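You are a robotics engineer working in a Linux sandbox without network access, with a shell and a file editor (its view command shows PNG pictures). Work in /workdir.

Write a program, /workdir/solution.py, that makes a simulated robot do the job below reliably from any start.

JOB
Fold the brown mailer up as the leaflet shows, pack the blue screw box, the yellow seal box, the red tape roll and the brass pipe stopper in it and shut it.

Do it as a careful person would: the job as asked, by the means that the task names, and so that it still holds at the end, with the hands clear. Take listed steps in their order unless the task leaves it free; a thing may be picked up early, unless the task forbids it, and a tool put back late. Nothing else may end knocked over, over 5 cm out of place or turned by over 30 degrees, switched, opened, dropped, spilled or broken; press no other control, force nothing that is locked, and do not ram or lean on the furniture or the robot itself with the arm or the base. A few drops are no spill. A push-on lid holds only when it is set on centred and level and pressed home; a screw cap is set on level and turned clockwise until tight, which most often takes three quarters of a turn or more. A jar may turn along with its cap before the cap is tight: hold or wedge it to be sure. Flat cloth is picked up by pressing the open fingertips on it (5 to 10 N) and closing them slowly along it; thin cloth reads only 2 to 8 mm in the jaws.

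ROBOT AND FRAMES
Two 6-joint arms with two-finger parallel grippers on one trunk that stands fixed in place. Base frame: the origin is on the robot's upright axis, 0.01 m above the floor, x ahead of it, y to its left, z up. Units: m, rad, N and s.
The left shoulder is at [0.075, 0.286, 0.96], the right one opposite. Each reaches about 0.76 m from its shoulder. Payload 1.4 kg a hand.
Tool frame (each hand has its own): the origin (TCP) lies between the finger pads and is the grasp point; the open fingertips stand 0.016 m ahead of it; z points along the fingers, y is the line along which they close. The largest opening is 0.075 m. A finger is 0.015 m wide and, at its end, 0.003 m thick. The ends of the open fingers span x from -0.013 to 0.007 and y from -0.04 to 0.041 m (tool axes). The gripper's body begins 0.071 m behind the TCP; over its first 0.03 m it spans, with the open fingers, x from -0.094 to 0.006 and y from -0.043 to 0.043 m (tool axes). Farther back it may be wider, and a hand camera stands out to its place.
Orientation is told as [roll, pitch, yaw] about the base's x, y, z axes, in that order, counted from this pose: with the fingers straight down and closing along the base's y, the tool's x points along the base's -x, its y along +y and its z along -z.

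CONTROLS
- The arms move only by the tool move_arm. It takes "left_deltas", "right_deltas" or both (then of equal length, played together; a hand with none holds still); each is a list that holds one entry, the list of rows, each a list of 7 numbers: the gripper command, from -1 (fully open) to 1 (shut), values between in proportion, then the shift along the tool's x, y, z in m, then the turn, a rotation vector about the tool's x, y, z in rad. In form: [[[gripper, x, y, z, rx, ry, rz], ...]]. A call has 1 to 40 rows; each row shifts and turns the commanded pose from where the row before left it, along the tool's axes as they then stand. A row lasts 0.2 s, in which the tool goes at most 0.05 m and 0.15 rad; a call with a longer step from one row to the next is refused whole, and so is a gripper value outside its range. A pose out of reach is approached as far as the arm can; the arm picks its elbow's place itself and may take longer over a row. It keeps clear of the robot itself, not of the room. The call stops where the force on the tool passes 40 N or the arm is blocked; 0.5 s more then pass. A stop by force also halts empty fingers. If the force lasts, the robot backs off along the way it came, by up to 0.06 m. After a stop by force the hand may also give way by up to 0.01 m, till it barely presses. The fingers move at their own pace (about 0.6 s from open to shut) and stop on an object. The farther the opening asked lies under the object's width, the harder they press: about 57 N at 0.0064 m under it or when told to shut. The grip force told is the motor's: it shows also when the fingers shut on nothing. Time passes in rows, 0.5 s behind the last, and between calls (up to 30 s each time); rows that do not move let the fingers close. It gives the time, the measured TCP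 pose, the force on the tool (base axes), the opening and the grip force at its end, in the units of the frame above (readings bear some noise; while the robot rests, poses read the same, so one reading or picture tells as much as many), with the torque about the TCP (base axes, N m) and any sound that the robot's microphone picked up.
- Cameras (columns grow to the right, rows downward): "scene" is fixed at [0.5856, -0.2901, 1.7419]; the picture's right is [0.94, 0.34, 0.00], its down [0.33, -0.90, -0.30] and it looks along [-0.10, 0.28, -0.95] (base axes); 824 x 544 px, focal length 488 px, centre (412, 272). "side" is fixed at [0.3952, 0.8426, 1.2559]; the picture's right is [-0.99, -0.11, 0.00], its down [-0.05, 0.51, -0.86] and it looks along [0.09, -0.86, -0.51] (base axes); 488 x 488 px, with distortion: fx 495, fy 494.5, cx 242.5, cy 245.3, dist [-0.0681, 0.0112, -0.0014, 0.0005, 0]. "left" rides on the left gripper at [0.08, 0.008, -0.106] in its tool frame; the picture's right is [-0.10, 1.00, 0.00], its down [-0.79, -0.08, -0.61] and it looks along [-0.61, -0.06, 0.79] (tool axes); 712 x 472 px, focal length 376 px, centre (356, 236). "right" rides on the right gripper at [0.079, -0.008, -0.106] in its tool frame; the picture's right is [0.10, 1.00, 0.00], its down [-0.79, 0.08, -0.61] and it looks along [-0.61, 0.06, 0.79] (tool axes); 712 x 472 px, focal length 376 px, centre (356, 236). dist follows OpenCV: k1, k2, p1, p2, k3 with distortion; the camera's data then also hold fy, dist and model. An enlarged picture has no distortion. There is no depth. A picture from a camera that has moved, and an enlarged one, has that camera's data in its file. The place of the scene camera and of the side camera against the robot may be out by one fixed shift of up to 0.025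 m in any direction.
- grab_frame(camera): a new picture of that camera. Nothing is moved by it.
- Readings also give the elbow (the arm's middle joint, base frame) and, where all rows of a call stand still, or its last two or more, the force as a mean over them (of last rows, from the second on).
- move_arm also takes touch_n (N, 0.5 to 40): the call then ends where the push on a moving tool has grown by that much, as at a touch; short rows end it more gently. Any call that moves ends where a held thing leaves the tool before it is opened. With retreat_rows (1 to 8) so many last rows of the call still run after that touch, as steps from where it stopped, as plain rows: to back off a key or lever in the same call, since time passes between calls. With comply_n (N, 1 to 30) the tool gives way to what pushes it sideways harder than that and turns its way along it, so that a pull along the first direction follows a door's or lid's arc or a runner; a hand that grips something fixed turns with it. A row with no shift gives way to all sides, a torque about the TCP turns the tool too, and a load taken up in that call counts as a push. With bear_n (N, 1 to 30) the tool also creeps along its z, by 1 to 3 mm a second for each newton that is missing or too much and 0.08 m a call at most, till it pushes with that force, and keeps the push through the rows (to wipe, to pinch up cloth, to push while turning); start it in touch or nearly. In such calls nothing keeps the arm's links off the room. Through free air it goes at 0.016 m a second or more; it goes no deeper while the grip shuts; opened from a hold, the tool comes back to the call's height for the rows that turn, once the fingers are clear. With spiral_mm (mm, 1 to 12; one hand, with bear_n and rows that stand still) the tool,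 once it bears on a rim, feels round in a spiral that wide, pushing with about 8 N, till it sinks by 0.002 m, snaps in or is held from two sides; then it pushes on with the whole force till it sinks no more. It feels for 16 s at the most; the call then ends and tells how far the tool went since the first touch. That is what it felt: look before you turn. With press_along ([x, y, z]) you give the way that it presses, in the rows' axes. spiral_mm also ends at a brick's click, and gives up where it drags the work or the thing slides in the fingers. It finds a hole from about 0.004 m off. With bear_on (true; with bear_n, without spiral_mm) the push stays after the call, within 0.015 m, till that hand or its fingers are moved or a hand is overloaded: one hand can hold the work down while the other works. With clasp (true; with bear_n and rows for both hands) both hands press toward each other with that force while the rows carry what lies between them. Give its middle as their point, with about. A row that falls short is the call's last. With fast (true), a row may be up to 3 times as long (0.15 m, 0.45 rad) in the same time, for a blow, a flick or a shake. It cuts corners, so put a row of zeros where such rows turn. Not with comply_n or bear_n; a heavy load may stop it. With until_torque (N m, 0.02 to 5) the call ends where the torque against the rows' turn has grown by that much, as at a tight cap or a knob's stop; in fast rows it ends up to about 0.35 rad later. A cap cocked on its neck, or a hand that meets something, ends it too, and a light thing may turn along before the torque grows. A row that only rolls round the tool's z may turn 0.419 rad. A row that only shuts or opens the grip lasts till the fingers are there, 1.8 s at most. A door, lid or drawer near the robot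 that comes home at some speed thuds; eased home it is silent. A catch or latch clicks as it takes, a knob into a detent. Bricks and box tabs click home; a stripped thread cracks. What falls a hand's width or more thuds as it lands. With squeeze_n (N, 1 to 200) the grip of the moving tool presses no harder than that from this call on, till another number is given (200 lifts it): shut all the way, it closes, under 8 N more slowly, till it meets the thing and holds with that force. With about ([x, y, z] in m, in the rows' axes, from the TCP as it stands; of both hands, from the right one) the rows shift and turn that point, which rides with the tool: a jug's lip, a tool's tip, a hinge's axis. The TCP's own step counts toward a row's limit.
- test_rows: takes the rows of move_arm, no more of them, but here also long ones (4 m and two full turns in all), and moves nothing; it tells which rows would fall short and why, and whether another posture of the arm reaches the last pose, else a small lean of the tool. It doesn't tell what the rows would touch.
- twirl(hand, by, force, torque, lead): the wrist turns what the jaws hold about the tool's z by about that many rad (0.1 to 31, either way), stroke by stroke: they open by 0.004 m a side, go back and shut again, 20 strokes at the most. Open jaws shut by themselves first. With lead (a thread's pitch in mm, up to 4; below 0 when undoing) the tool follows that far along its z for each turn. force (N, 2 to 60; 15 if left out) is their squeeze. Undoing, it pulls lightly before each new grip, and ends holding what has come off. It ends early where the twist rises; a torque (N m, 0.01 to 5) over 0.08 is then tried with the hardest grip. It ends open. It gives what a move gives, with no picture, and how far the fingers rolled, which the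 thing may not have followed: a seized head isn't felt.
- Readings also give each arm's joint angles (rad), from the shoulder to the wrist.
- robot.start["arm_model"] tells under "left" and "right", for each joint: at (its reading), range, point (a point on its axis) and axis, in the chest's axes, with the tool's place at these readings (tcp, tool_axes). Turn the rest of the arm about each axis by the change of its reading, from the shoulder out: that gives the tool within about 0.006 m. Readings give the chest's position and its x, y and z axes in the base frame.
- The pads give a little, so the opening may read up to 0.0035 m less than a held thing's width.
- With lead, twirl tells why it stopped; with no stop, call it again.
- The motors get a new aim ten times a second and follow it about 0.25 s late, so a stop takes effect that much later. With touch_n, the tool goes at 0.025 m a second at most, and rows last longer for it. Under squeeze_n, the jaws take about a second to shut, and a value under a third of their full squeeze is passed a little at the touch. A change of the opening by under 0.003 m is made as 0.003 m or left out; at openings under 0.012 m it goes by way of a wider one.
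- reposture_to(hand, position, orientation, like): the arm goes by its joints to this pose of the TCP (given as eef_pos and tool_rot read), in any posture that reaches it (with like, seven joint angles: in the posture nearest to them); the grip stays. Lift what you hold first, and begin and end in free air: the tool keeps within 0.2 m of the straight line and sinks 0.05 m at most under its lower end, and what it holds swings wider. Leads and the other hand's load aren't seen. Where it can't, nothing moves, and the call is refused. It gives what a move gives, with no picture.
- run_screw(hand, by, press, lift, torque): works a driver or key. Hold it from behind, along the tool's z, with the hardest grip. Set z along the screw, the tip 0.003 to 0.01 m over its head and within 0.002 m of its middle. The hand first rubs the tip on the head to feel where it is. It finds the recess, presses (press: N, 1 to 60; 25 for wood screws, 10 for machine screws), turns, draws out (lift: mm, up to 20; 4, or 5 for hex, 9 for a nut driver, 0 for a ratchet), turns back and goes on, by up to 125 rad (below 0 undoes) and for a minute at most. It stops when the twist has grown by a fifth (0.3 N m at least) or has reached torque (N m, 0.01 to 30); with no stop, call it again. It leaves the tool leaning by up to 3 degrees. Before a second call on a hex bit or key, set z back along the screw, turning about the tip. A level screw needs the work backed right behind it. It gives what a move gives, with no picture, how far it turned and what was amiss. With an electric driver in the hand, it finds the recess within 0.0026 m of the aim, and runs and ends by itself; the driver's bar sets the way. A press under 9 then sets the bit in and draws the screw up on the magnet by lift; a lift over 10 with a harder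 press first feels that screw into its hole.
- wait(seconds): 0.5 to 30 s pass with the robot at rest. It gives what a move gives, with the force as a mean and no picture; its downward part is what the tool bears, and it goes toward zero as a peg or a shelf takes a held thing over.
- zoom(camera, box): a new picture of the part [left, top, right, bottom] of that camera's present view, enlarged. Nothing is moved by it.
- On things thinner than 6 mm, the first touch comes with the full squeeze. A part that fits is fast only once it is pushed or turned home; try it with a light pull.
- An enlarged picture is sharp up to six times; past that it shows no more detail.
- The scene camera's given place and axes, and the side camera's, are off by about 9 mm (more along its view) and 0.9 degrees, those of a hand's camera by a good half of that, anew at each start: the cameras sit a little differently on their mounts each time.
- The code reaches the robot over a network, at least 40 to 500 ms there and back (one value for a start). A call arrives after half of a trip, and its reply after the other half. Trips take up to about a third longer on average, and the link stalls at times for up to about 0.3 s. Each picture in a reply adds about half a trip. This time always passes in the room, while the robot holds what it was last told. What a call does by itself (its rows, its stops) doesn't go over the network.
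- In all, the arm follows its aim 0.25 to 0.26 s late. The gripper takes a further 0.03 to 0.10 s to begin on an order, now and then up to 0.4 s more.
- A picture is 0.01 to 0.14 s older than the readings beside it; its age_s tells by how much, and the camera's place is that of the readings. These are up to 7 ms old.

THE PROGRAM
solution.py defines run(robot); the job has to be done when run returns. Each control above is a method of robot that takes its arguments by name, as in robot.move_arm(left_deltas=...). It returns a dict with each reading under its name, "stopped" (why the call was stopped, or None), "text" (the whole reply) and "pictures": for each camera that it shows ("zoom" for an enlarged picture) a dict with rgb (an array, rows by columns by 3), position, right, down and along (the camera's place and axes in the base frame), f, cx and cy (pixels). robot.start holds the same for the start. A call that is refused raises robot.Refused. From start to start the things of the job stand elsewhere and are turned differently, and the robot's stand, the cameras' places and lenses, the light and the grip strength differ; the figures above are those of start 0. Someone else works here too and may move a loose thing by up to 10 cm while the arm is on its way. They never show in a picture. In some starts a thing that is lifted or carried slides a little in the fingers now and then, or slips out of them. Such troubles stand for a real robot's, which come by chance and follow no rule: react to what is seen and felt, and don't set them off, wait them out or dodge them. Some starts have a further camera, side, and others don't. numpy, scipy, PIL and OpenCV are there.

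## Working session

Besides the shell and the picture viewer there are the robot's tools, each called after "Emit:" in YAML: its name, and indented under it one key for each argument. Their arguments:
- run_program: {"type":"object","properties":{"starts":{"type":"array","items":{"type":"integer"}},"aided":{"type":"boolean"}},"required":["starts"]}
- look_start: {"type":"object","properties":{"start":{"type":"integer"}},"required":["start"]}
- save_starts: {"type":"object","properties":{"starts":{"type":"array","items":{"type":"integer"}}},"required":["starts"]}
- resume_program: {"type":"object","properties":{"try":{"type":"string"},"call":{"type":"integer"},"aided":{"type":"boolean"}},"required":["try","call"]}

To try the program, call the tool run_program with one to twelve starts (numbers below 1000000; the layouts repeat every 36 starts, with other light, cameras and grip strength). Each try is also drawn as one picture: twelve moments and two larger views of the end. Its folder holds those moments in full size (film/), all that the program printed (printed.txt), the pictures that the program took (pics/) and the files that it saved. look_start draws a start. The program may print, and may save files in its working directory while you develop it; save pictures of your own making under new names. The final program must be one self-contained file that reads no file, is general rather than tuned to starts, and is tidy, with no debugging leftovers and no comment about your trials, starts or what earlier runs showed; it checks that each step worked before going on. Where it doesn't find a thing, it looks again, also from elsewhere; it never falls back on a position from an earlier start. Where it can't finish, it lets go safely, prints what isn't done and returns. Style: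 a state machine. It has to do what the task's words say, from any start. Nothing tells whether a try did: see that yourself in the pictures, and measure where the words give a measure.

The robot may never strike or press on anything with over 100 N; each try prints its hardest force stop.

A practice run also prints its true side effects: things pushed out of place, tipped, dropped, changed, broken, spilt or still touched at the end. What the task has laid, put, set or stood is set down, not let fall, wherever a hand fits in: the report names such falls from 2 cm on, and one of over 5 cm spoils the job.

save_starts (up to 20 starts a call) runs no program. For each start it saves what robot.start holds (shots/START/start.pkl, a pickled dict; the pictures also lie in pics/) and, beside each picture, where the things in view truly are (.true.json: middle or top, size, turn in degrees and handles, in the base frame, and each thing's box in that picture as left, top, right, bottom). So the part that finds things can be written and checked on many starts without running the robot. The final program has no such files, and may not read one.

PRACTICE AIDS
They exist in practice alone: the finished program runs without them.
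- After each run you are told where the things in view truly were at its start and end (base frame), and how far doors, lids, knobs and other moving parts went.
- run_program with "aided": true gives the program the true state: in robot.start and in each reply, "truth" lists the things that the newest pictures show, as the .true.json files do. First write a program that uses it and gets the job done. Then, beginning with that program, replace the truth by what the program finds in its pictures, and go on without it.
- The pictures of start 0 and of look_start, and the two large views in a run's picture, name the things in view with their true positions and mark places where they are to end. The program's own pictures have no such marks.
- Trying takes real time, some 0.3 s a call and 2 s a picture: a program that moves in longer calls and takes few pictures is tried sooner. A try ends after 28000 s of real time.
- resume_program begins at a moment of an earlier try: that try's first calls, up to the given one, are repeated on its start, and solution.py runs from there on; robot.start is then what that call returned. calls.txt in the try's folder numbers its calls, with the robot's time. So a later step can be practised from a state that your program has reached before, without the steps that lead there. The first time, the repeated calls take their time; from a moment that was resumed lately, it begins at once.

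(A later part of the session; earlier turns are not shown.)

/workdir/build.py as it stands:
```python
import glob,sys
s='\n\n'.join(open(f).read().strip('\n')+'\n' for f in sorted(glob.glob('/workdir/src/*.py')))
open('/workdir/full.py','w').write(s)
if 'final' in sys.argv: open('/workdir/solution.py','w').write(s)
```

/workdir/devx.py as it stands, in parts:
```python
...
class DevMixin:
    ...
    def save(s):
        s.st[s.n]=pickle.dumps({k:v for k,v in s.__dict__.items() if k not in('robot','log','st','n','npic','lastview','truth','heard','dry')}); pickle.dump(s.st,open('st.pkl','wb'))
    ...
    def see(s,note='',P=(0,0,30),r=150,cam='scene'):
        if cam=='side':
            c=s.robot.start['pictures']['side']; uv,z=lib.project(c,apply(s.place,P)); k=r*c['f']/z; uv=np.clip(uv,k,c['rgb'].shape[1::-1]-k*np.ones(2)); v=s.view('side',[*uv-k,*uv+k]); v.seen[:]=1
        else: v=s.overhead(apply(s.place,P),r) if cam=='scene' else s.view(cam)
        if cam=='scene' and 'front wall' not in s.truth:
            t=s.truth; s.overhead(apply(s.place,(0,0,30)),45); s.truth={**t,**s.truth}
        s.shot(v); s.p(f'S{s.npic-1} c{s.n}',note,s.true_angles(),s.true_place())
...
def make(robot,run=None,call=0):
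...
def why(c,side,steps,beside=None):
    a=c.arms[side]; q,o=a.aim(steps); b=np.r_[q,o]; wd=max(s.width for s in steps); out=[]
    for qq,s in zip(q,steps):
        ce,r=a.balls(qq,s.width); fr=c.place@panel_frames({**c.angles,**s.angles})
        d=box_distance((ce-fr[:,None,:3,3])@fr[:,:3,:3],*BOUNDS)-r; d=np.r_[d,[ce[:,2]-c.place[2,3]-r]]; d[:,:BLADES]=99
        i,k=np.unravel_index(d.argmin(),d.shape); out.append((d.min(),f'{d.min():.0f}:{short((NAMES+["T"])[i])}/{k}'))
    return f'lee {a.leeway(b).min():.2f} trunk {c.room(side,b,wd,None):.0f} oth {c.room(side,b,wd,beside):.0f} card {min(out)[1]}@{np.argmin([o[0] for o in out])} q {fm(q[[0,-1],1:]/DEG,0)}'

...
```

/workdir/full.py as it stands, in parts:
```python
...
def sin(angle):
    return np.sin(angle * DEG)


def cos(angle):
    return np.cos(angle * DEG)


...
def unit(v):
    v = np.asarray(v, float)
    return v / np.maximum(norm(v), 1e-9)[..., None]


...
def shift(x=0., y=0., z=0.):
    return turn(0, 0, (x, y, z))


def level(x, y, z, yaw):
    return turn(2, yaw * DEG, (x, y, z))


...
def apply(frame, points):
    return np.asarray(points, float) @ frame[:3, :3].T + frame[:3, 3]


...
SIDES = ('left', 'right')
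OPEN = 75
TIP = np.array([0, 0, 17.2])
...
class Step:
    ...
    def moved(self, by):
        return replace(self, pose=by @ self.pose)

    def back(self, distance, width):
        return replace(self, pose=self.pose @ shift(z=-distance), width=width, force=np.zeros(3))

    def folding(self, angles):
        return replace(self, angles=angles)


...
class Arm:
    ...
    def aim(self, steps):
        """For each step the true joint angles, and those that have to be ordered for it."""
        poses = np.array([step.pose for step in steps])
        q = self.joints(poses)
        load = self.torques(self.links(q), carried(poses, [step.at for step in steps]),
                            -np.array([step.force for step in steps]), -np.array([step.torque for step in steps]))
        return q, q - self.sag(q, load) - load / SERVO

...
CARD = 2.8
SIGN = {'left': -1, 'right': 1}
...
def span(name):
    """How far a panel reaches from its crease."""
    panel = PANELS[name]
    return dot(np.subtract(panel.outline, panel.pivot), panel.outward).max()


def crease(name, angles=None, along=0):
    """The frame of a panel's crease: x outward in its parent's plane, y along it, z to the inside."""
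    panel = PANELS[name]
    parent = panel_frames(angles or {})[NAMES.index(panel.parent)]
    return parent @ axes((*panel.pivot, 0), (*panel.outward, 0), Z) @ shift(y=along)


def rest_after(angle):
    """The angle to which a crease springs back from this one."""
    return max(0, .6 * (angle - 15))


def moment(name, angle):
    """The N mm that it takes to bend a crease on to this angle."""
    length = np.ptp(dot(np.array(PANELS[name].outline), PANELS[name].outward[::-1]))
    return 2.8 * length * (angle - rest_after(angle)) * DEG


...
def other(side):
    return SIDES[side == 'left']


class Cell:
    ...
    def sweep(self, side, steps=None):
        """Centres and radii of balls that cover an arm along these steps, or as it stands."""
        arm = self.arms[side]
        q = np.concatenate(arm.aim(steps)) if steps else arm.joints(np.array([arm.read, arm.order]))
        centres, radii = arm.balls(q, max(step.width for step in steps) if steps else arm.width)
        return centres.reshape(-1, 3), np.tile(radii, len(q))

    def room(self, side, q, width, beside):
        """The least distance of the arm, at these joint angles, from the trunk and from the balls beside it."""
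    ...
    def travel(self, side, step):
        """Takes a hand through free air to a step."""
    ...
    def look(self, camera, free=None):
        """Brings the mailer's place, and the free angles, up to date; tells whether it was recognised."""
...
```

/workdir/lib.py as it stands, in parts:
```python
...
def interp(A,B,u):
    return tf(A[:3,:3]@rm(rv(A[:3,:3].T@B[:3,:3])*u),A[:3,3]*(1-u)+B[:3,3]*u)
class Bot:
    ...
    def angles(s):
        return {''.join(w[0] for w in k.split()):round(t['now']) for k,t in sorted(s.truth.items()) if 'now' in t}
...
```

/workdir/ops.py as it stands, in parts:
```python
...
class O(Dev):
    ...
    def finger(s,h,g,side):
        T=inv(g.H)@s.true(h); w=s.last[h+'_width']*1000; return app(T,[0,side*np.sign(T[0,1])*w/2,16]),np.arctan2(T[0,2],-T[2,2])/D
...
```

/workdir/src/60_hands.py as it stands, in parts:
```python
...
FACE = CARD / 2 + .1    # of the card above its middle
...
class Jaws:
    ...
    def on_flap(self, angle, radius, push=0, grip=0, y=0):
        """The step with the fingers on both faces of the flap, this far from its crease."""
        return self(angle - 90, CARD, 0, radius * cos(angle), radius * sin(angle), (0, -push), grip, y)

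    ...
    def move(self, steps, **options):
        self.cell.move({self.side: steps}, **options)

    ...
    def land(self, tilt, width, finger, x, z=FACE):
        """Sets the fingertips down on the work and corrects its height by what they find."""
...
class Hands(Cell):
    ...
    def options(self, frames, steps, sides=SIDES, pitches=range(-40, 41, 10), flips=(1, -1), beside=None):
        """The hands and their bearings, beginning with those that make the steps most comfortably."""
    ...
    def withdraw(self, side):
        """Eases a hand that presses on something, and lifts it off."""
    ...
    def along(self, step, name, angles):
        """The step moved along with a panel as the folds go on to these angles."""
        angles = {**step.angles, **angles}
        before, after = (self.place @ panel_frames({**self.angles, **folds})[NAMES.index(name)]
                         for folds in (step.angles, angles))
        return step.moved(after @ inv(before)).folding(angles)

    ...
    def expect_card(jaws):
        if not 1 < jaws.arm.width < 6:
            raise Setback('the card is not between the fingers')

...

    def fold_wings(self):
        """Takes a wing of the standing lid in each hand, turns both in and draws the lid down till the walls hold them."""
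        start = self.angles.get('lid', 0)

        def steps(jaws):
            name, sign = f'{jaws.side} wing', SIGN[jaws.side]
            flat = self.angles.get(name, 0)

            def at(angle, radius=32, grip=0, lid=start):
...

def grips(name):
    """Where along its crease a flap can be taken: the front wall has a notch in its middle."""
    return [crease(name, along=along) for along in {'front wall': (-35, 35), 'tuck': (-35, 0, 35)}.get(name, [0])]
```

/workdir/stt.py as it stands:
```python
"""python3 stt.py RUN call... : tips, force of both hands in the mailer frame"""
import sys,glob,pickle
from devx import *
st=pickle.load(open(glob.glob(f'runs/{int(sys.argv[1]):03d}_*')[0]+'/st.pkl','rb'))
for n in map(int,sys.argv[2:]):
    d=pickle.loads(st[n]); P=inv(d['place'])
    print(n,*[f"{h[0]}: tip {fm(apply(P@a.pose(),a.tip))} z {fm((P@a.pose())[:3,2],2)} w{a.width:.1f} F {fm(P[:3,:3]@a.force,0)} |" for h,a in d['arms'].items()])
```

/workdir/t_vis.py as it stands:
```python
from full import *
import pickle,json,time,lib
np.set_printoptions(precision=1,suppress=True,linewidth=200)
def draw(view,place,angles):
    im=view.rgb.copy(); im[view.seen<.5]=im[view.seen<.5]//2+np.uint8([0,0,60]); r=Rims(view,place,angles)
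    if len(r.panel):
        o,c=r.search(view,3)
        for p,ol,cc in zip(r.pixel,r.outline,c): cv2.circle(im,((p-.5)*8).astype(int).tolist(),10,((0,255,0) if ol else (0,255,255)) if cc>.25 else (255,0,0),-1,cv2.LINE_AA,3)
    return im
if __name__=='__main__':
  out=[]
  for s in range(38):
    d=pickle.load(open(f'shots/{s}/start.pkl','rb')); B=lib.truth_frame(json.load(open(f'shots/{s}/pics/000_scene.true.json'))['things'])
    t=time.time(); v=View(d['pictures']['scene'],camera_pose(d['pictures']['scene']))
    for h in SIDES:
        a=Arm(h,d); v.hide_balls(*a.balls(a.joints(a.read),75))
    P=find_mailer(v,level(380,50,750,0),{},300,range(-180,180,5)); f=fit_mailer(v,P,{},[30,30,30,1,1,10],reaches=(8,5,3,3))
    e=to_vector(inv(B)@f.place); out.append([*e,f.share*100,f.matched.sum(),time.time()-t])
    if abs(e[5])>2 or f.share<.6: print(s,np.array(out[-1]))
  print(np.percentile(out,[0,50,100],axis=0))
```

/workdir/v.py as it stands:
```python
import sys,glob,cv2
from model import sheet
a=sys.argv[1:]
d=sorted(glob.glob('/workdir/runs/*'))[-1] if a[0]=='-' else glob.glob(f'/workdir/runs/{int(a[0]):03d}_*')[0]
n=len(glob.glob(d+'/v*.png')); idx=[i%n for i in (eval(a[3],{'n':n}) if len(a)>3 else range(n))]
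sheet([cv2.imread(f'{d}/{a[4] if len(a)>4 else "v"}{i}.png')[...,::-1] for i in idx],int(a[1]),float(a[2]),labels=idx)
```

```bash
cd /workdir && ./lg 170
```

```text
== 260 roll left
roll 1 -45 0.15631662721741185
 c262 roll in -26.3 1.9 89.4 out 19.5 50.6 a-40.3 w60.0 F 1 -0 3
S0 c264 roll lbe90 lfe90 liw49 low90 lwt14 rbe90 rfe90 riw89 row90 rwt92 @2 8 1 y0 t0
 c265 roll in -28.1 1.9 40.6 out -1.7 27.3 a-26.7 w29.6 F 1 -0 2
S1 c267 roll lbe90 lfe90 liw136 low90 lwt12 rbe90 rfe90 riw89 row90 rwt92 @3 9 1 y-1 t0
  c268 STOP stopped in row 3 (left hand): the held thing left the tool; the commanded pose is now the measured one
  c269 STOP stopped in row 8 (left hand): the held thing left the tool; the commanded pose is now the measured one
 c270 roll in -14.5 1.1 26.4 out -3.2 25.6 a-4.0 w11.4 F 3 1 5
S2 c272 roll lbe90 lfe90 liw124 low90 lwt52 rbe90 rfe90 riw89 row90 rwt92 @4 10 2 y-1 t0
  c273 STOP stopped in row 4 (left hand): the held thing left the tool; the commanded pose is now the measured one
  c274 STOP stopped in row 10 (left hand): the held thing left the tool; the commanded pose is now the measured one
 c275 roll in -12.6 -4.3 21.2 out -2.7 21.0 a-1.0 w9.9 F -1 -2 13
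S3 c277 land [-6.8 61.1 73.1] bw90 lbe90 lfe90 liw110 low90 lwt70 rbe90 rfe90 riw89 row90 rwt92 @3 13 2 y-1 t1
  c278 heard click, click
 c278 roll in -12.6 -2.5 16.9 out -3.1 16.9 a-0.1 w9.5 F -1 -4 24
S4 c280 press [-7.3 61.9 70. ] bw90 lbe90 lfe90 liw90 low90 lwt91 rbe90 rfe90 riw89 row90 rwt92 @3 12 2 y-1 t1
 c281 roll in -11.9 -1.3 16.2 out -3.2 16.2 a0.1 w8.7 F 0 -0 10
== 281 release left
== 283 release right
== 285 tow
  c286 travel err -3.0 4.6 -5.7 1.3 0.1 -0.4
choose left -1 0 35 -56 0 ease 0.37
 c288 tow in -13.7 -0.9 39.3 out 29.9 36.8 a-3.2 w43.7 F 0 1 1
 c289 tow in 6.9 -1.4 37.6 out 9.2 37.5 a-3.0 w2.3 F 1 -0 -0
 c290 tow in -39.0 45.1 93.7 out 11.1 91.2 a-2.8 w50.2 F 1 0 -2
S5 c291  fw89 lwt89 rbe90 rfe90 riw89 row90 rwt90 tf50 @1 2 -2 y0 t0
== 291
V6 c292 0.59/90 d 9 -3 0 -0 l=2/0 tf=32/0 | bw90 fw89 lwt89 rfe90 riw89 row90 rwt90 tf50
== 292 fold_wings
wings [(1, 30, np.float64(-0.011007758069285707)), (-1, -30, np.float64(-0.011007758069281835))] 31.90435449278627
lee 0.10 trunk 53 oth 53 card -1:tf/19@18 q 48 66 80 31 -108 8 169 -70 117 9
  c293 travel err 4.6 -1.3 0.8 0.5 0.6 -0.7
S7 c298 turned lbe90 liw90 llw86 low90 lwt89 l2 riw89 rlw93 rwt90 tf50 @-3 11 -0 y4 t1
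S8 c301 drawn lfe90 liw90 llw86 low90 lwt89 rfe90 riw89 rlw96 rwt90 tf50 @-1 4 -2 y5 t0
S9 c304 wings lfe90 liw90 llw48 low90 lwt89 rfe90 riw89 rlw54 row90 rwt90 @0 4 -2 y6 t0
== 304 shut_lid
choose left 1 -20 -25 56 0 ease 0.26
 c307 shut_lid in -91.6 2.8 110.5 out -58.7 114.7 a7.2 w33.1 F 0 -0 1
S10 c308 shut fw89 lbe90 lfe90 liw90 llw48 low90 lwt89 l5 rwt90 tf68 @-2 37 -2 y-8 t0
 c309 shut_lid in -109.3 3.5 65.6 out -81.2 83.2 a32.1 w33.1 F 2 -1 0
S11 c310 shut fw89 lfe90 liw90 llw48 low90 lwt89 l5 rfe90 rwt90 tf68 @-2 37 -2 y-8 t0
 c311 shut_lid in -161.3 3.7 75.1 out -87.1 85.1 a7.6 w74.9 F -1 0 -1
S12 c312 shut fw89 lfe90 liw90 llw48 low90 lwt89 l5 rfe90 rwt90 tf68 @-2 37 -2 y-8 t0
 c313 shut_lid in -175.5 10.7 45.5 out -101.0 52.6 a5.4 w74.9 F 0 0 1
S13 c314 shut fw89 lbe90 lfe90 liw90 low90 lwt89 rfe90 riw89 row90 rwt90 @-2 37 -2 y-8 t0
S14 c316 end fw89 lfe90 liw90 llw48 low90 lwt89 l5 rfe90 rwt90 tf68 @-2 37 -2 y-8 t0
```

```bash
cd /workdir && python3 stt.py 62 295 296 299 302; python3 v.py - 3 0.42 "[5,6,7,8,9,10]" r
```

```text
295 l: tip -119.2 55.5 130.0 z 0.86 0.00 -0.51 w1.9 F -1 0 1 | r: tip 115.9 54.2 136.5 z -0.87 0.01 -0.50 w1.9 F -0 0 0 |
296 l: tip -86.8 21.9 132.7 z -0.01 0.88 -0.48 w1.9 F -1 -1 -1 | r: tip 80.0 21.9 137.5 z -0.01 0.88 -0.47 w1.9 F 1 -1 2 |
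299 l: tip -84.0 -5.1 119.3 z -0.02 0.98 -0.20 w2.3 F 0 3 10 | r: tip 76.0 -5.4 121.4 z -0.01 0.98 -0.20 w2.3 F -2 3 10 |
302 l: tip -153.6 -50.8 103.0 z -0.00 0.95 -0.30 w20.1 F -0 1 -0 | r: tip 152.9 -49.8 106.9 z 0.00 0.96 -0.27 w20.1 F -1 1 -1 |
```

View /workdir/pics/m.png

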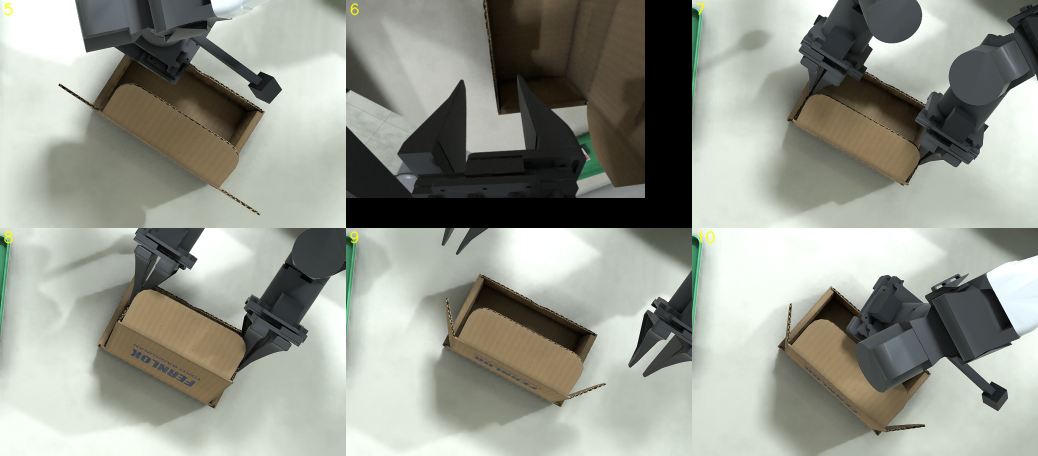

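```bash
cd /workdir
python3 - <<'E'
p='src/60_hands.py'; s=open(p).read()
a=s.index("    def fold_wings(self):"); b=s.index("def grips(name):")
s=s[:a]+'''    def crease_wings(self, top=118):
        """Takes a wing of the standing lid in each hand and turns them in, one after the other."""
        rest = rest_after(top)

        def steps(jaws):
            name = f'{jaws.side} wing'
            start = self.angles.get(name, 0)

            def at(angle, radius=32, grip=0):
                return jaws.on_flap(angle, radius, 0, grip, -13 * SIGN[jaws.side]).folding({name: angle})
            marks = (start, rest, top, rest - 8, rest) if jaws.side == 'left' else (start, rest, rest - 8, top, rest)
            return [at(start, 90, 60), at(start, 32, 40), *[at(start)] * 3,
                    *map(at, np.interp(np.arange(1, 25) / 6, range(5), marks)),
                    *[at(rest, 32, 30)] * 2, at(rest, 90, 30)]
        hands = [self.options([crease(f'{side} wing', self.angles)], steps, [side],
                              [-SIGN[side] * pitch for pitch in (25, 30, 35)])[0] for side in SIDES]
        paths = {jaws.side: steps(jaws) for jaws in hands}
        self.p('wings', [(jaws.flip, jaws.pitch, round(jaws.ease, 2)) for jaws in hands],
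               min(self.room('right',self.arms['right'].aim([b])[1],b.width,self.sweep('left', [a])) for a, b in zip(*paths.values())))
        for side in SIDES:
            self.travel(side, paths[side][0])
        self.move({side: path[1:5] for side, path in paths.items()})
        for jaws in hands:
            self.expect_card(jaws)
        self.move({side: path[5:] for side, path in paths.items()})
        self.angles.update({'left wing': rest, 'right wing': rest})

    def draw_lid(self, end=47):
        """Presses both wings in with the fingertips and draws the lid down by them till the side walls hold them."""
        start = self.angles.get('lid', 0)

        def steps(jaws):
            name = f'{jaws.side} wing'

            def at(angle, share, lid=start, out=0):
                push = share * moment(name, 105) / 36
                step = jaws(-80, 0, 0, 36 * cos(angle) + FACE + out, 36 * sin(angle), (-push, 0),
                            y=8 * SIGN[jaws.side]).folding({name: angle})
                there = self.along(step, name, {'lid': lid})
                return replace(step.moved(shift(*apply(there.pose, TIP) - apply(step.pose, TIP))),
                               force=step.force - 2 * Z * share * (lid > start), angles=there.angles)
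            first = self.angles[name]
            return [at(first, 0, out=45), *(at(*stage) for stage in np.linspace((first, 0), (106, 1), 6)),
                    *(at(106, 1, lid) for lid in np.linspace(start, end, 8)), at(88, 0, end), at(88, 0, end, 60)]
        hands = [self.options([crease(f'{side} wing', self.angles)], steps, [side],
                              [-SIGN[side] * pitch for pitch in (25, 30, 35)])[0] for side in SIDES]
        paths = {jaws.side: steps(jaws) for jaws in hands}
        self.p('draw', [(jaws.flip, jaws.pitch, round(jaws.ease, 2)) for jaws in hands])
        for side in SIDES:
            self.travel(side, paths[side][0])
        for a, b in ((1, 7), (7, 15), (15, 17)):
            self.move({side: path[a:b] for side, path in paths.items()}, pace=8)
            self.see('draw', (0, 0, 80), 160)
        self.angles.update({'left wing': 88, 'right wing': 88, 'lid': end - 5})

    def shut_lid(self):
        """With one hand behind the box, the other folds the tuck in between its fingers and leads the lid down."""
        start, folded = self.angles['lid'], self.angles['tuck']
        hinge = np.array([0, span('back wall')])

        def on_panel(corner, angle, along):
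            return corner + along * np.array([-sin(angle), cos(angle)]) + FACE * np.array([cos(angle), sin(angle)])

        def astride(jaws, lid, tuck, share):
            corner = hinge + span('lid') * np.array([-sin(lid), cos(lid)])
            touch, tilt = on_panel(corner, lid + tuck, 32), max(15, lid + tuck / 2 - 90)
            toward = unit(hinge - [20, 20] - touch)
            push = share * moment('tuck', 100) / 32 * toward - [0, 3]
            width = (32 * sin(tuck) + CARD) / cos(lid - tilt) + max(0, 110 - tuck) / 2
            return jaws(tilt, width, -1, *touch, push).folding({'lid': lid, 'tuck': tuck})

        def pressing(jaws, lid, tilt, width, push):
            return jaws(tilt, width, 1, *on_panel(hinge, lid, span('lid') - 28), (0, -push)).folding({'lid': lid, 'tuck': 95})

        def steps(jaws):
            first = astride(jaws, start, folded, 0)
            return [first.back(35, first.width),
                    *(astride(jaws, *stage) for stage in np.linspace((start, folded, 0), (45, 100, 1), 6)),
                    astride(jaws, 45, 110, .7), astride(jaws, 45, 120, .3),
                    *(astride(jaws, lid, 120, .2) for lid in np.linspace(50, 70, 5)),
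                    pressing(jaws, 71, 28, 52, 3), pressing(jaws, 72, 10, OPEN, 3),
                    *(pressing(jaws, lid, 10, OPEN, 8) for lid in np.linspace(75, 91, 5))]

        def backing(jaws):
            return [jaws(0, OPEN, -1, 34, 90), jaws(0, OPEN, -1, 24, -FACE, (0, -18)).folding({'lid': 60})]
        pairs = []
        for side in SIDES:
            backer = max((self.options([crease('back wall', along=20 * SIGN[other(side)] + 25 * flip)], backing, [side],
                                       range(-20, 21, 10), [flip])[0] for flip in (1, -1)), key=lambda jaws: jaws.ease)
            pairs.append((backer, self.options([crease('back wall', along=20 * SIGN[other(side)])], steps, [other(side)],
                                               range(-30, 31, 10), beside=self.sweep(side, backing(backer)[1:]))[0]))
        backer, jaws = max(pairs, key=lambda pair: min(pair[0].ease, pair[1].ease))
        self.p('shut', [(j.side, j.flip, j.pitch, round(j.ease, 2)) for pair in pairs for j in pair])
        self.p(self.why(backer.side, backing(backer)), '|', self.why(jaws.side, steps(jaws), self.sweep(backer.side, backing(backer)[1:])))
        path = steps(jaws)
        self.travel(backer.side, backing(backer)[0])
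        backer.land(0, OPEN, -1, 24, -FACE)
        backer.move(backing(backer)[1:])
        self.travel(jaws.side, path[0])
        for a, b in ((1, 7), (7, 9), (9, 14), (14, 16), (16, 21)):
            jaws.move(path[a:b], pace=6, spin=3)
            self.see('shut', (0, 0, 80), 160)
        self.angles.update({'lid': 90, 'tuck': 90})
        self.withdraw(jaws.side)
        self.withdraw(backer.side)


'''+s[b:]
open(p,'w').write(s)
E
cat > solution.py <<'E'
import sys; sys.path.insert(0,'/workdir')
from devx import *
def run(robot):
    c=make(robot,62,285); do=c.do
    try:
        c.verbose=0
        do(c.tow,level(*eval(os.environ.get('P','430,60')),c.height,float(os.environ.get('W',-90)))); c.see()
        c.angles.update(lid=0,tuck=50)
        do(c.crease_wings); c.see('wings',(0,0,80),160); c.look('scene',{'left wing':range(40,80,4),'right wing':range(40,80,4)})
        do(c.draw_lid);  c.look('scene',{'lid':range(0,60,4)}); c.verbose=1
        do(c.shut_lid); c.see('end')
    except Setback as e: c.p('SETBACK',e); c.see()
    c.save()
E
python3 build.py; python3 dry.py | tail -12 | sed 's/np.float64//g'
```

```text
== 285 tow
choose left -1 0 35 -56 0 ease 0.49
== 290 crease_wings
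wings [(1, 30, (0.07)), (-1, -25, (0.18))] 2.832987363430803
== 295 draw_lid
draw [(1, 30, (0.44)), (-1, -30, (0.56))]
== 300 shut_lid
shut [('left', -1, -20, (-0.03)), ('right', -1, 30, (0.17)), ('right', 1, 0, (-1.26)), ('left', -1, -30, (0.01))]
lee 0.15 trunk 69 oth 69 card -1:l/24@1 q 64 39 71 71 107 66 56 52 71 107 | lee 0.83 trunk 104 oth 25 card 37:l/17@8 q 26 82 41 79 -45 34 98 19 78 -40
dry ok 312 2
```

```bash
cd /workdir && python3 - <<'E'
p='src/60_hands.py'; s=open(p).read()
s=s.replace("def crease_wings(self, top=118)","def crease_wings(self, top=114)").replace("rest - 8","rest - 14")
s=s.replace("[jaws(0, OPEN, -1, 34, 90), jaws(0, OPEN, -1, 24, -FACE","[jaws(-5, OPEN, -1, 30, 80), jaws(-5, OPEN, -1, 19, -FACE").replace("backer.land(0, OPEN, -1, 24, -FACE)","backer.land(-5, OPEN, -1, 19, -FACE)")
open(p,'w').write(s)
E
python3 build.py; for P in 430,60 410,60 400,40; do P=$P python3 dry.py | grep -E "^(wings|draw|shut|lee|SETB)" | sed 's/np.float64//g'; done
```

```text
wings [(1, 30, (0.16)), (-1, -25, (0.22))] 30.530710035879096
draw [(1, 30, (0.44)), (-1, -30, (0.56))]
shut [('left', 1, 0, (-1.26)), ('right', -1, 30, (-0.26)), ('right', 1, 0, (-1.26)), ('left', 1, -30, (0.01))]
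lee -0.28 trunk 40 oth 40 card -11:l/17@1 q 77 14 94 88 -65 85 14 86 88 -64 | lee 0.83 trunk 104 oth -40 card 37:l/17@8 q 26 82 41 79 -45 34 98 19 78 -40
SETBACK the left arm cannot make this move
wings [(1, 30, (0.16)), (-1, -25, (0.22))] 26.576072921491132
draw [(1, 30, (0.44)), (-1, -30, (0.56))]
shut [('left', -1, -20, (-0.02)), ('right', -1, 30, (0.2)), ('right', 1, 0, (-1.26)), ('left', 1, -30, (0.01))]
lee 0.18 trunk 70 oth 70 card -1:bw/18@1 q 63 45 71 69 107 65 59 55 69 108 | lee 0.86 trunk 85 oth 30 card 37:l/17@8 q 23 86 39 80 -43 32 102 17 79 -38
wings [(1, 30, (0.16)), (-1, -25, (0.22))] 27.117366957833326
draw [(1, 30, (0.47)), (-1, -30, (0.56))]
shut [('left', -1, -10, (-0.0)), ('right', -1, 30, (0.1)), ('right', 1, 0, (-1.26)), ('left', 1, -30, (0.01))]
lee 0.02 trunk 68 oth 68 card -0:bw/20@1 q 68 31 82 79 112 67 52 62 79 112 | lee 0.89 trunk 75 oth 15 card 37:l/17@8 q 18 93 37 80 -44 28 108 14 79 -38
```

```bash
cd /workdir && python3 - <<'E'
p='src/60_hands.py'; s=open(p).read()
s=s.replace("def backing(jaws):","def backing(jaws, behind=26):").replace("[jaws(-5, OPEN, -1, 30, 80), jaws(-5, OPEN, -1, 19, -FACE","[jaws(0, OPEN, -1, 36, 70), jaws(-5, OPEN, -1, behind, -FACE").replace("backer.land(-5, OPEN, -1, 19, -FACE)","backer.land(-5, OPEN, -1, 16, -FACE)").replace("backer.move(backing(backer)[1:])","backer.move(backing(backer, 16)[1:])")
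s=s.replace("                                               range(-30, 31, 10), beside","                                               range(-40, 41, 10), beside")
open(p,'w').write(s)
E
python3 build.py; for P in 400,70 385,70 370,70 385,110 385,30; do P=$P python3 dry.py | grep -E "^(wings|draw|shut|SETB)" | sed 's/np.float64//g'; done; sed -i "s/430,60/385,70/" solution.py
```

```text
wings [(1, 30, (0.11)), (-1, -25, (0.22))] 23.720517282203133
draw [(1, 30, (0.43)), (-1, -30, (0.56))]
shut [('left', 1, -10, (0.2)), ('right', -1, 40, (0.04)), ('right', 1, 0, (-1.26)), ('left', 1, -40, (0.15))]
wings [(1, 30, (0.09)), (-1, -25, (0.22))] 21.461565041180123
draw [(1, 30, (0.43)), (-1, -30, (0.56))]
shut [('left', 1, -10, (0.2)), ('right', -1, 40, (0.09)), ('right', 1, 20, (-1.08)), ('left', 1, -20, (0.19))]
wings [(1, 30, (0.08)), (-1, -30, (0.14))] 19.777624207189405
draw [(1, 30, (0.44)), (-1, -30, (0.56))]
shut [('left', 1, 0, (0.2)), ('right', -1, 40, (-0.02)), ('right', 1, 20, (-1.09)), ('left', 1, -20, (0.21))]
wings [(1, 35, (0.03)), (-1, -25, (0.22))] 21.562064137999798
draw [(-1, 30, (0.44)), (-1, -30, (0.56))]
shut [('left', 1, 0, (0.2)), ('right', -1, 40, (-0.08)), ('right', 1, 0, (-1.26)), ('left', 1, -40, (0.15))]
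wings [(1, 30, (0.16)), (-1, -25, (0.22))] 25.362377594311667
draw [(1, 30, (0.48)), (-1, -30, (0.56))]
shut [('left', 1, -10, (0.17)), ('right', -1, 40, (0.1)), ('right', -1, 20, (0.07)), ('left', 1, -30, (0.16))]
```

```bash
cd /workdir && sed -i "s/385,70/385,30/" solution.py; python3 dry.py | tail -1
```

```text
dry ok 311 2
```

Emit:
resume_program:
  try: "062_start33"
  call: 285
  aided: true

```text
start 33: the program ran to its end; ended at 780 s after 34 calls; force stops 0; side effects: order box flap is still touched; picture: runs/063_start33/film.png
truly, at the start (base frame, m): brown mailer middle [0.355, 0.037, 0.753], turned -67.0 degrees; blue screw box middle [0.567, -0.235, 0.764], turned 122.0 degrees; brown mailer inside top [0.359, 0.039, 0.755], turned -67.0 degrees; yellow seal box middle [0.546, -0.317, 0.764], turned 122.0 degrees; red tape roll middle [0.655, -0.261, 0.764], turned 118.0 degrees; brass pipe stopper middle [0.627, -0.192, 0.766], turned 118.0 degrees; brown mailer front wall middle [0.274, 0.002, 0.753], turned to 0.0 degrees (shut 90.0, open 0.0); brown mailer left front ear middle [0.23, 0.109, 0.753], turned to -0.0 degrees (shut 90.0, open 0.0); brown mailer left outer wall middle [0.306, 0.153, 0.753], turned to -0.0 degrees (shut 90.0, open 0.0); brown mailer left wall top middle [0.292, 0.186, 0.753], turned to 0.0 degrees (shut 90.0, open 0.0); brown mailer right front ear middle [0.32, -0.103, 0.753], turned to -0.0 degrees (shut 90.0, open 0.0); brown mailer back wall middle [0.438, 0.072, 0.753], turned to -0.0 degrees (shut 90.0, open 0.0); brown mailer left inner wall middle [0.279, 0.219, 0.753], turned to 0.0 degrees (shut 90.0, open 0.0); brown mailer left back ear middle [0.391, 0.177, 0.753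], turned to 0.0 degrees (shut 90.0, open 0.0); brown mailer right outer wall middle [0.405, -0.079, 0.753], turned to -0.0 degrees (shut 90.0, open 0.0); brown mailer right inner wall middle [0.432, -0.145, 0.753], turned to 0.0 degrees (shut 90.0, open 0.0)
truly, at the end (base frame, m): brown mailer middle [0.302, 0.004, 0.754], turned -103.0 degrees; blue screw box middle [0.567, -0.235, 0.764], turned 122.0 degrees; yellow seal box middle [0.546, -0.317, 0.764], turned 122.0 degrees; red tape roll middle [0.655, -0.261, 0.764], turned 118.0 degrees; brass pipe stopper middle [0.627, -0.192, 0.766], turned 118.0 degrees; brown mailer tuck flap middle [0.335, -0.004, 0.946], turned to 51.7 degrees (shut 90.0, open 0.0); brown mailer back wall middle [0.357, -0.009, 0.786], turned to 90.7 degrees (shut 90.0, open 0.0); brown mailer right back ear middle [0.312, -0.091, 0.785], turned to 89.5 degrees (shut 90.0, open 0.0); brown mailer lid middle [0.358, -0.009, 0.873], turned to 0.2 degrees (shut 90.0, open 0.0); brown mailer right inner wall middle [0.283, -0.08, 0.787], turned to 89.1 degrees (shut 90.0, open 0.0); brown mailer right outer wall middle [0.281, -0.087, 0.787], turned to 89.6 degrees (shut 90.0, open 0.0); brown mailer left lid wing middle [0.36, 0.089, 0.874], turned to 54.4 degrees (shut 90.0, open 0.0); brown mailer right wall top middle [0.283, -0.084, 0.819], turned to 90.3 degrees (shut 90.0, open 0.0); brown mailer right lid wing middle [0.317, -0.099, 0.874], turned to 52.4 degrees (shut 90.0, open 0.0); brown mailer left back ear middle [0.353, 0.085, 0.785], turned to 89.5 degrees (shut 90.0, open 0.0); brown mailer left inner wall middle [0.322, 0.088, 0.788], turned to 90.0 degrees (shut 90.0, open 0.0)
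truly, parts that move: brown mailer front wall turns from 90 (shut) to 0 (open) degrees: 0 at the start, 0 to 89.4 on the way, 89.4 at the end; brown mailer left front ear turns from 90 (shut) to 0 (open) degrees: -0 at the start, -0 to 90.1 on the way, 89.5 at the end; brown mailer left outer wall turns from 90 (shut) to 0 (open) degrees: -0 at the start, -0 to 90.4 on the way, 89.6 at the end; brown mailer left wall top turns from 90 (shut) to 0 (open) degrees: 0 at the start, 0 to 90.8 on the way, 89.4 at the end; brown mailer right front ear turns from 90 (shut) to 0 (open) degrees: -0 at the start, -0 to 89.6 on the way, 89.5 at the end; brown mailer back wall turns from 90 (shut) to 0 (open) degrees: -0 at the start, -0 to 90.8 on the way, 90.7 at the end; brown mailer left inner wall turns from 90 (shut) to 0 (open) degrees: 0 at the start, 0 to 137 on the way, 90 at the end; brown mailer left back ear turns from 90 (shut) to 0 (open) degrees: 0 at the start, 0 to 90.1 on the way, 89.5 at the end
```

```bash
cd /workdir && cat > lg <<'E'
#!/bin/sh
cat $(ls -d /workdir/runs/* | tail -1)/log.txt | sed -E 's/np.float64//g; s/ (l|r)(be|fe|iw|ow|wt)(88|89|90|91|92)\b//g' | cut -c1-${1:-200}
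E
./lg 170
```

```text
== 285 tow
  c286 travel err -3.3 5.0 -5.8 1.4 -0.3 -0.3
choose left -1 0 35 -56 0 ease 0.50
S0 c291  fw89 tf50 @2 1 -2 y0 t0
== 291 crease_wings
wings [(1, 30, (0.16)), (-1, -25, (0.22))] 25.362377594311667
  c292 travel err 4.6 -1.5 0.7 0.8 0.4 -0.6
  c293 travel err -4.2 1.9 -0.4 -0.1 0.1 -0.1
S1 c298 wings llw55 rlw53 @-4 8 -2 y-2 t0
V2 c299 0.74/495 d -3 -0 -0 -2 llw=60/24 rlw=82/17 | llw55 rlw53
== 299 draw_lid
draw [(1, 30, (0.46)), (-1, -30, (0.56))]
  c300 travel err 3.7 -1.0 2.6 0.8 0.7 -0.8
  c301 travel err -4.9 2.0 -2.5 0.1 -0.1 -0.3
S3 c304 draw llw55 l2 rlw53 tf45 @15 -31 -2 y-6 t0
S4 c307 draw bw91 llw56 l3 rlw52 tf45 @21 -73 -2 y-11 t0
S5 c310 draw llw55 rlw52 @20 -73 -2 y-11 t0
V6 c311 0.80/412 d 22 -81 0 -11 l=8/1 | llw55 rlw52
== 311 shut_lid
shut [('left', 1, 0, (0.17)), ('right', -1, 40, (-0.22)), ('right', -1, 0, (0.17)), ('left', 1, -40, (-0.08))]
lee 0.41 trunk 83 oth 83 card 8:l/16@1 q 49 66 65 90 -39 57 69 57 86 -40 | lee 0.29 trunk -4 oth -13 card 29:l/16@8 q 3 104 42 60 -62 5 143 -2 64 -49
  c312 travel err -0.8 1.8 -5.6 0.2 -0.5 -0.5
 c313 land in 14.8 2.3 10.1 out 89.5 4.2 a-4.5 w74.9 F -0 1 0
 c314 land in 19.0 2.4 1.7 out 93.8 -2.7 a-3.4 w74.9 F -0 2 9
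 c315 shut_lid in 17.7 0.6 -3.1 out 92.1 -7.2 a-3.2 w74.5 F -5 0 14
  c317 !! left hand out of reach, approached as far as the arm can: row 2 (row 2: the arm would meet the other arm; short by 0.005 m and 0.0 rad)
 c317 shut_lid in -51.8 19.8 215.0 out 3.9 228.7 a13.8 w57.4 F 1 -1 0
SETBACK a pose was out of reach
S7 c319  bw91 llw54 rlw52 tf52 @10 1 -1 y0 t1
```

```bash
cd /workdir && python3 stt.py 63 301 302 305; python3 v.py - 3 0.5 "[2,3,4]" v
```

```text
301 l: tip -148.4 30.6 135.4 z 0.85 0.11 -0.52 w0.0 F 0 -1 -1 | r: tip 136.3 26.6 145.7 z -0.85 0.13 -0.51 w0.0 F 1 0 0 |
302 l: tip -63.3 22.2 145.3 z 0.88 0.08 -0.46 w0.0 F -1 -0 -1 | r: tip 61.6 23.5 156.9 z -0.89 0.09 -0.45 w0.0 F 0 -0 -1 |
305 l: tip -66.0 -24.0 97.5 z 0.88 0.08 -0.47 w0.0 F -1 0 0 | r: tip 65.0 -21.4 107.5 z -0.88 0.09 -0.47 w0.0 F 3 -1 2 |
```

View /workdir/pics/m.png

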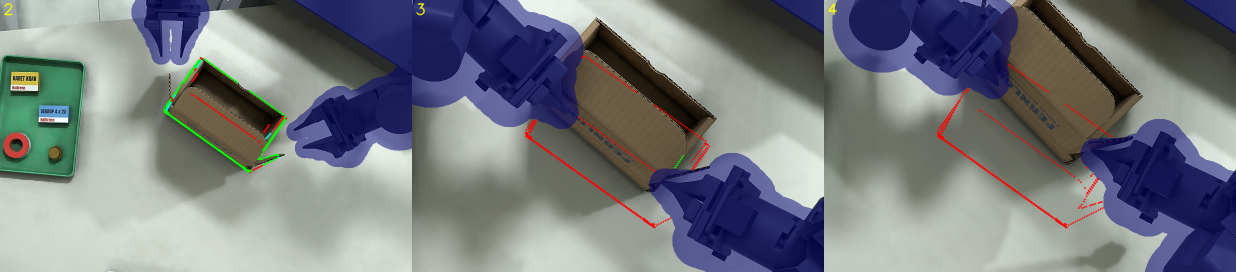

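```bash
cd /workdir
python3 - <<'E'
p='src/60_hands.py'; s=open(p).read()
a=s.index("    def crease_wings("); b=s.index("    def shut_lid(")
s=s[:a]+'''    def fold_wings(self, end=46):
        """Takes a wing of the standing lid in each hand, turns both in and draws the lid down till the walls hold them."""
        start, radius = self.angles.get('lid', 0), 29

        def steps(jaws):
            name, sign = f'{jaws.side} wing', SIGN[jaws.side]

            def pinched(angle, radius=radius, grip=0):
                return jaws.on_flap(angle, radius, 0, grip, -5 * sign).folding({name: angle})

            def caged(angle, hand, share, lid=start):
                """The outer fingertip pushes the wing on, and its far edge lies at the inner finger."""
                normal = np.array([-sin(angle), cos(angle)])
                push = share * moment(name, angle) / radius * np.array([-1, 0])
                step = replace(jaws, pitch=jaws.pitch + sign * (lid - start) / 5)(
                    hand - 90, (span(name) - radius) * sin(angle - hand) + CARD + 3 * share, 1,
                    *(radius - 2) * np.array([cos(angle), sin(angle)]) - FACE * normal, push, y=-5 * sign)
                there = self.along(step.folding({name: angle}), name, {'lid': lid})
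                return replace(step.moved(shift(*apply(there.pose, step.at) - apply(step.pose, step.at))),
                               force=step.force - 2 * Z * share * (lid > start), angles=there.angles)
            first, last = self.angles.get(name, 0), caged(88, 40, 0, end)
            return [pinched(first, 90, 60), pinched(first, grip=40), *[pinched(first)] * 3,
                    *map(pinched, np.linspace(first, 84, 9)[1:]),
                    *(caged(*stage) for stage in np.linspace((88, 80, .8), (107, 40, 1.1), 6)),
                    *(caged(107, 40, 1.1, lid) for lid in np.linspace(start, end, 8)[1:]),
                    replace(last, width=last.width + 6), last.back(70, last.width + 6)]
        hands = [self.options([crease(f'{side} wing', self.angles)], steps, [side],
                              [-SIGN[side] * pitch for pitch in (25, 30)])[0] for side in SIDES]
        paths = {jaws.side: steps(jaws) for jaws in hands}
        self.p('wings', [(jaws.flip, jaws.pitch, round(jaws.ease, 2)) for jaws in hands],
               min(self.room('right',self.arms['right'].aim([b])[1],b.width,self.sweep('left', [a])) for a, b in zip(*paths.values())))
        self.p(self.why('left', paths['left']))
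        for side in SIDES:
            self.travel(side, paths[side][0])
        self.move({side: path[1:5] for side, path in paths.items()})
        for jaws in hands:
            self.expect_card(jaws)
        for a, b in ((5, 19), (19, 26), (26, 28)):
            self.move({side: path[a:b] for side, path in paths.items()}, pace=8)
            self.see('draw', (0, 0, 80), 160)
        self.angles.update({'left wing': 88, 'right wing': 88, 'lid': end - 5})

'''+s[b:]
open(p,'w').write(s)
E
cat > solution.py <<'E'
import sys; sys.path.insert(0,'/workdir')
from devx import *
def run(robot):
    c=make(robot,63,291); do=c.do
    try:
        c.verbose=0
        c.angles.update(lid=0,tuck=50)
        do(c.fold_wings);  c.look('scene',{'lid':range(0,60,4)}); c.verbose=1
        if c.angles['lid']>25: do(c.shut_lid); c.see('end')
    except Setback as e: c.p('SETBACK',e); c.see()
    c.save()
E
python3 build.py; python3 dry.py | tail -12 | sed 's/np.float64//g'
```

```text
== 291 fold_wings
wings [(1, 30, (0.06)), (-1, -30, (0.06))] 46.18807058861171
lee 0.08 trunk 38 oth 38 card 3:tf/19@23 q 35 91 66 31 -102 -13 170 -39 50 -18
== 297 shut_lid
shut [('left', 1, -10, (0.17)), ('right', -1, 40, (0.09)), ('right', -1, 20, (0.07)), ('left', 1, -30, (0.16))]
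lee 0.17 trunk 63 oth 63 card 10:bw/17@1 q 63 39 73 81 -62 70 42 68 79 -62 | lee 0.68 trunk 59 oth 14 card 32:l/17@8 q 9 108 24 71 -45 21 123 -1 71 -38
dry ok 308 1
```

Emit:
resume_program:
  try: "063_start33"
  call: 291
  aided: true

```text
start 33: the program ran to its end; ended at 746 s after 10 calls; force stops 0; side effects: none; picture: runs/064_start33/film.png
truly, at the start (base frame, m): brown mailer middle [0.355, 0.037, 0.753], turned -67.0 degrees; blue screw box middle [0.567, -0.235, 0.764], turned 122.0 degrees; brown mailer inside top [0.359, 0.039, 0.755], turned -67.0 degrees; yellow seal box middle [0.546, -0.317, 0.764], turned 122.0 degrees; red tape roll middle [0.655, -0.261, 0.764], turned 118.0 degrees; brass pipe stopper middle [0.627, -0.192, 0.766], turned 118.0 degrees; brown mailer front wall middle [0.274, 0.002, 0.753], turned to 0.0 degrees (shut 90.0, open 0.0); brown mailer left front ear middle [0.23, 0.109, 0.753], turned to -0.0 degrees (shut 90.0, open 0.0); brown mailer left outer wall middle [0.306, 0.153, 0.753], turned to -0.0 degrees (shut 90.0, open 0.0); brown mailer left wall top middle [0.292, 0.186, 0.753], turned to 0.0 degrees (shut 90.0, open 0.0); brown mailer right front ear middle [0.32, -0.103, 0.753], turned to -0.0 degrees (shut 90.0, open 0.0); brown mailer back wall middle [0.438, 0.072, 0.753], turned to -0.0 degrees (shut 90.0, open 0.0); brown mailer left inner wall middle [0.279, 0.219, 0.753], turned to 0.0 degrees (shut 90.0, open 0.0); brown mailer left back ear middle [0.391, 0.177, 0.753], turned to 0.0 degrees (shut 90.0, open 0.0); brown mailer right outer wall middle [0.405, -0.079, 0.753], turned to -0.0 degrees (shut 90.0, open 0.0); brown mailer right inner wall middle [0.432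, -0.145, 0.753], turned to 0.0 degrees (shut 90.0, open 0.0)
truly, at the end (base frame, m): brown mailer middle [0.412, 0.095, 0.753], turned -108.0 degrees; blue screw box middle [0.567, -0.235, 0.764], turned 122.0 degrees; brown mailer inside top [0.416, 0.094, 0.755], turned -108.0 degrees; yellow seal box middle [0.546, -0.317, 0.764], turned 122.0 degrees; red tape roll middle [0.655, -0.261, 0.764], turned 118.0 degrees; brass pipe stopper middle [0.627, -0.192, 0.766], turned 118.0 degrees; brown mailer front wall middle [0.358, 0.113, 0.786], turned to 89.4 degrees (shut 90.0, open 0.0); brown mailer left front ear middle [0.41, 0.191, 0.785], turned to 89.5 degrees (shut 90.0, open 0.0); brown mailer left wall top middle [0.44, 0.181, 0.818], turned to 89.4 degrees (shut 90.0, open 0.0); brown mailer right lid wing middle [0.418, -0.008, 0.873], turned to 50.6 degrees (shut 90.0, open 0.0); brown mailer left inner wall middle [0.439, 0.178, 0.787], turned to 90.0 degrees (shut 90.0, open 0.0); brown mailer right wall top middle [0.385, 0.009, 0.818], turned to 90.3 degrees (shut 90.0, open 0.0); brown mailer left outer wall middle [0.441, 0.184, 0.786], turned to 89.6 degrees (shut 90.0, open 0.0); brown mailer left lid wing middle [0.473, 0.174, 0.873], turned to 61.6 degrees (shut 90.0, open 0.0); brown mailer right outer wall middle [0.384, 0.006, 0.786], turned to 89.6 degrees (shut 90.0, open 0.0); brown mailer tuck flap middle [0.443, 0.086, 0.946], turned to 50.2 degrees (shut 90.0, open 0.0)
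truly, parts that move: brown mailer front wall turns from 90 (shut) to 0 (open) degrees: 0 at the start, 0 to 89.4 on the way, 89.4 at the end; brown mailer left front ear turns from 90 (shut) to 0 (open) degrees: -0 at the start, -0 to 89.5 on the way, 89.5 at the end; brown mailer left outer wall turns from 90 (shut) to 0 (open) degrees: -0 at the start, -0 to 89.6 on the way, 89.6 at the end; brown mailer left wall top turns from 90 (shut) to 0 (open) degrees: 0 at the start, 0 to 89.4 on the way, 89.4 at the end; brown mailer right front ear turns from 90 (shut) to 0 (open) degrees: -0 at the start, -0 to 89.5 on the way, 89.5 at the end; brown mailer back wall turns from 90 (shut) to 0 (open) degrees: -0 at the start, -0 to 90.2 on the way, 90.2 at the end; brown mailer left inner wall turns from 90 (shut) to 0 (open) degrees: 0 at the start, 0 to 90 on the way, 90 at the end; brown mailer left back ear turns from 90 (shut) to 0 (open) degrees: 0 at the start, 0 to 0 on the way, 0 at the end
```

```bash
cd /workdir && ./lg 170
```

```text
== 291 fold_wings
wings [(1, 30, (0.06)), (-1, -30, (0.06))] 46.18807058861171
lee 0.08 trunk 38 oth 38 card 3:tf/19@23 q 35 91 66 31 -102 -13 170 -39 50 -18
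  c293 travel err -4.2 2.3 -0.7 -0.1 -0.2 -0.1
S0 c296 draw fw89 llw62 rlw51 tf50 @-64 29 -2 y-16 t0
S1 c298 draw fw89 rlw51 tf50 @-65 27 -2 y-18 t0
S2 c300 draw fw89 llw62 rlw51 tf50 @-65 27 -2 y-18 t0
V3 c301 0.65/346 d -66 19 -0 -18 l=25/61 | fw89 llw62 rlw51 tf50
```

```bash
cd /workdir && python3 stt.py 64 294 295 297; python3 v.py - 2 0.55 "[0,1]" r
```

```text
294 l: tip -113.9 57.6 121.1 z 0.86 -0.02 -0.50 w2.3 F 0 -0 1 | r: tip 111.7 56.3 130.7 z -0.87 -0.01 -0.49 w2.3 F -1 0 0 |
295 l: tip -40.6 7.4 140.8 z 0.76 0.46 -0.45 w31.2 F -0 -1 0 | r: tip 37.1 8.0 153.2 z -0.77 0.48 -0.42 w31.2 F -0 -1 -1 |
297 l: tip -48.4 -35.4 92.7 z 0.79 0.49 -0.36 w31.2 F -1 1 1 | r: tip 43.3 -36.5 103.0 z -0.81 0.49 -0.33 w31.2 F -1 -1 1 |
```

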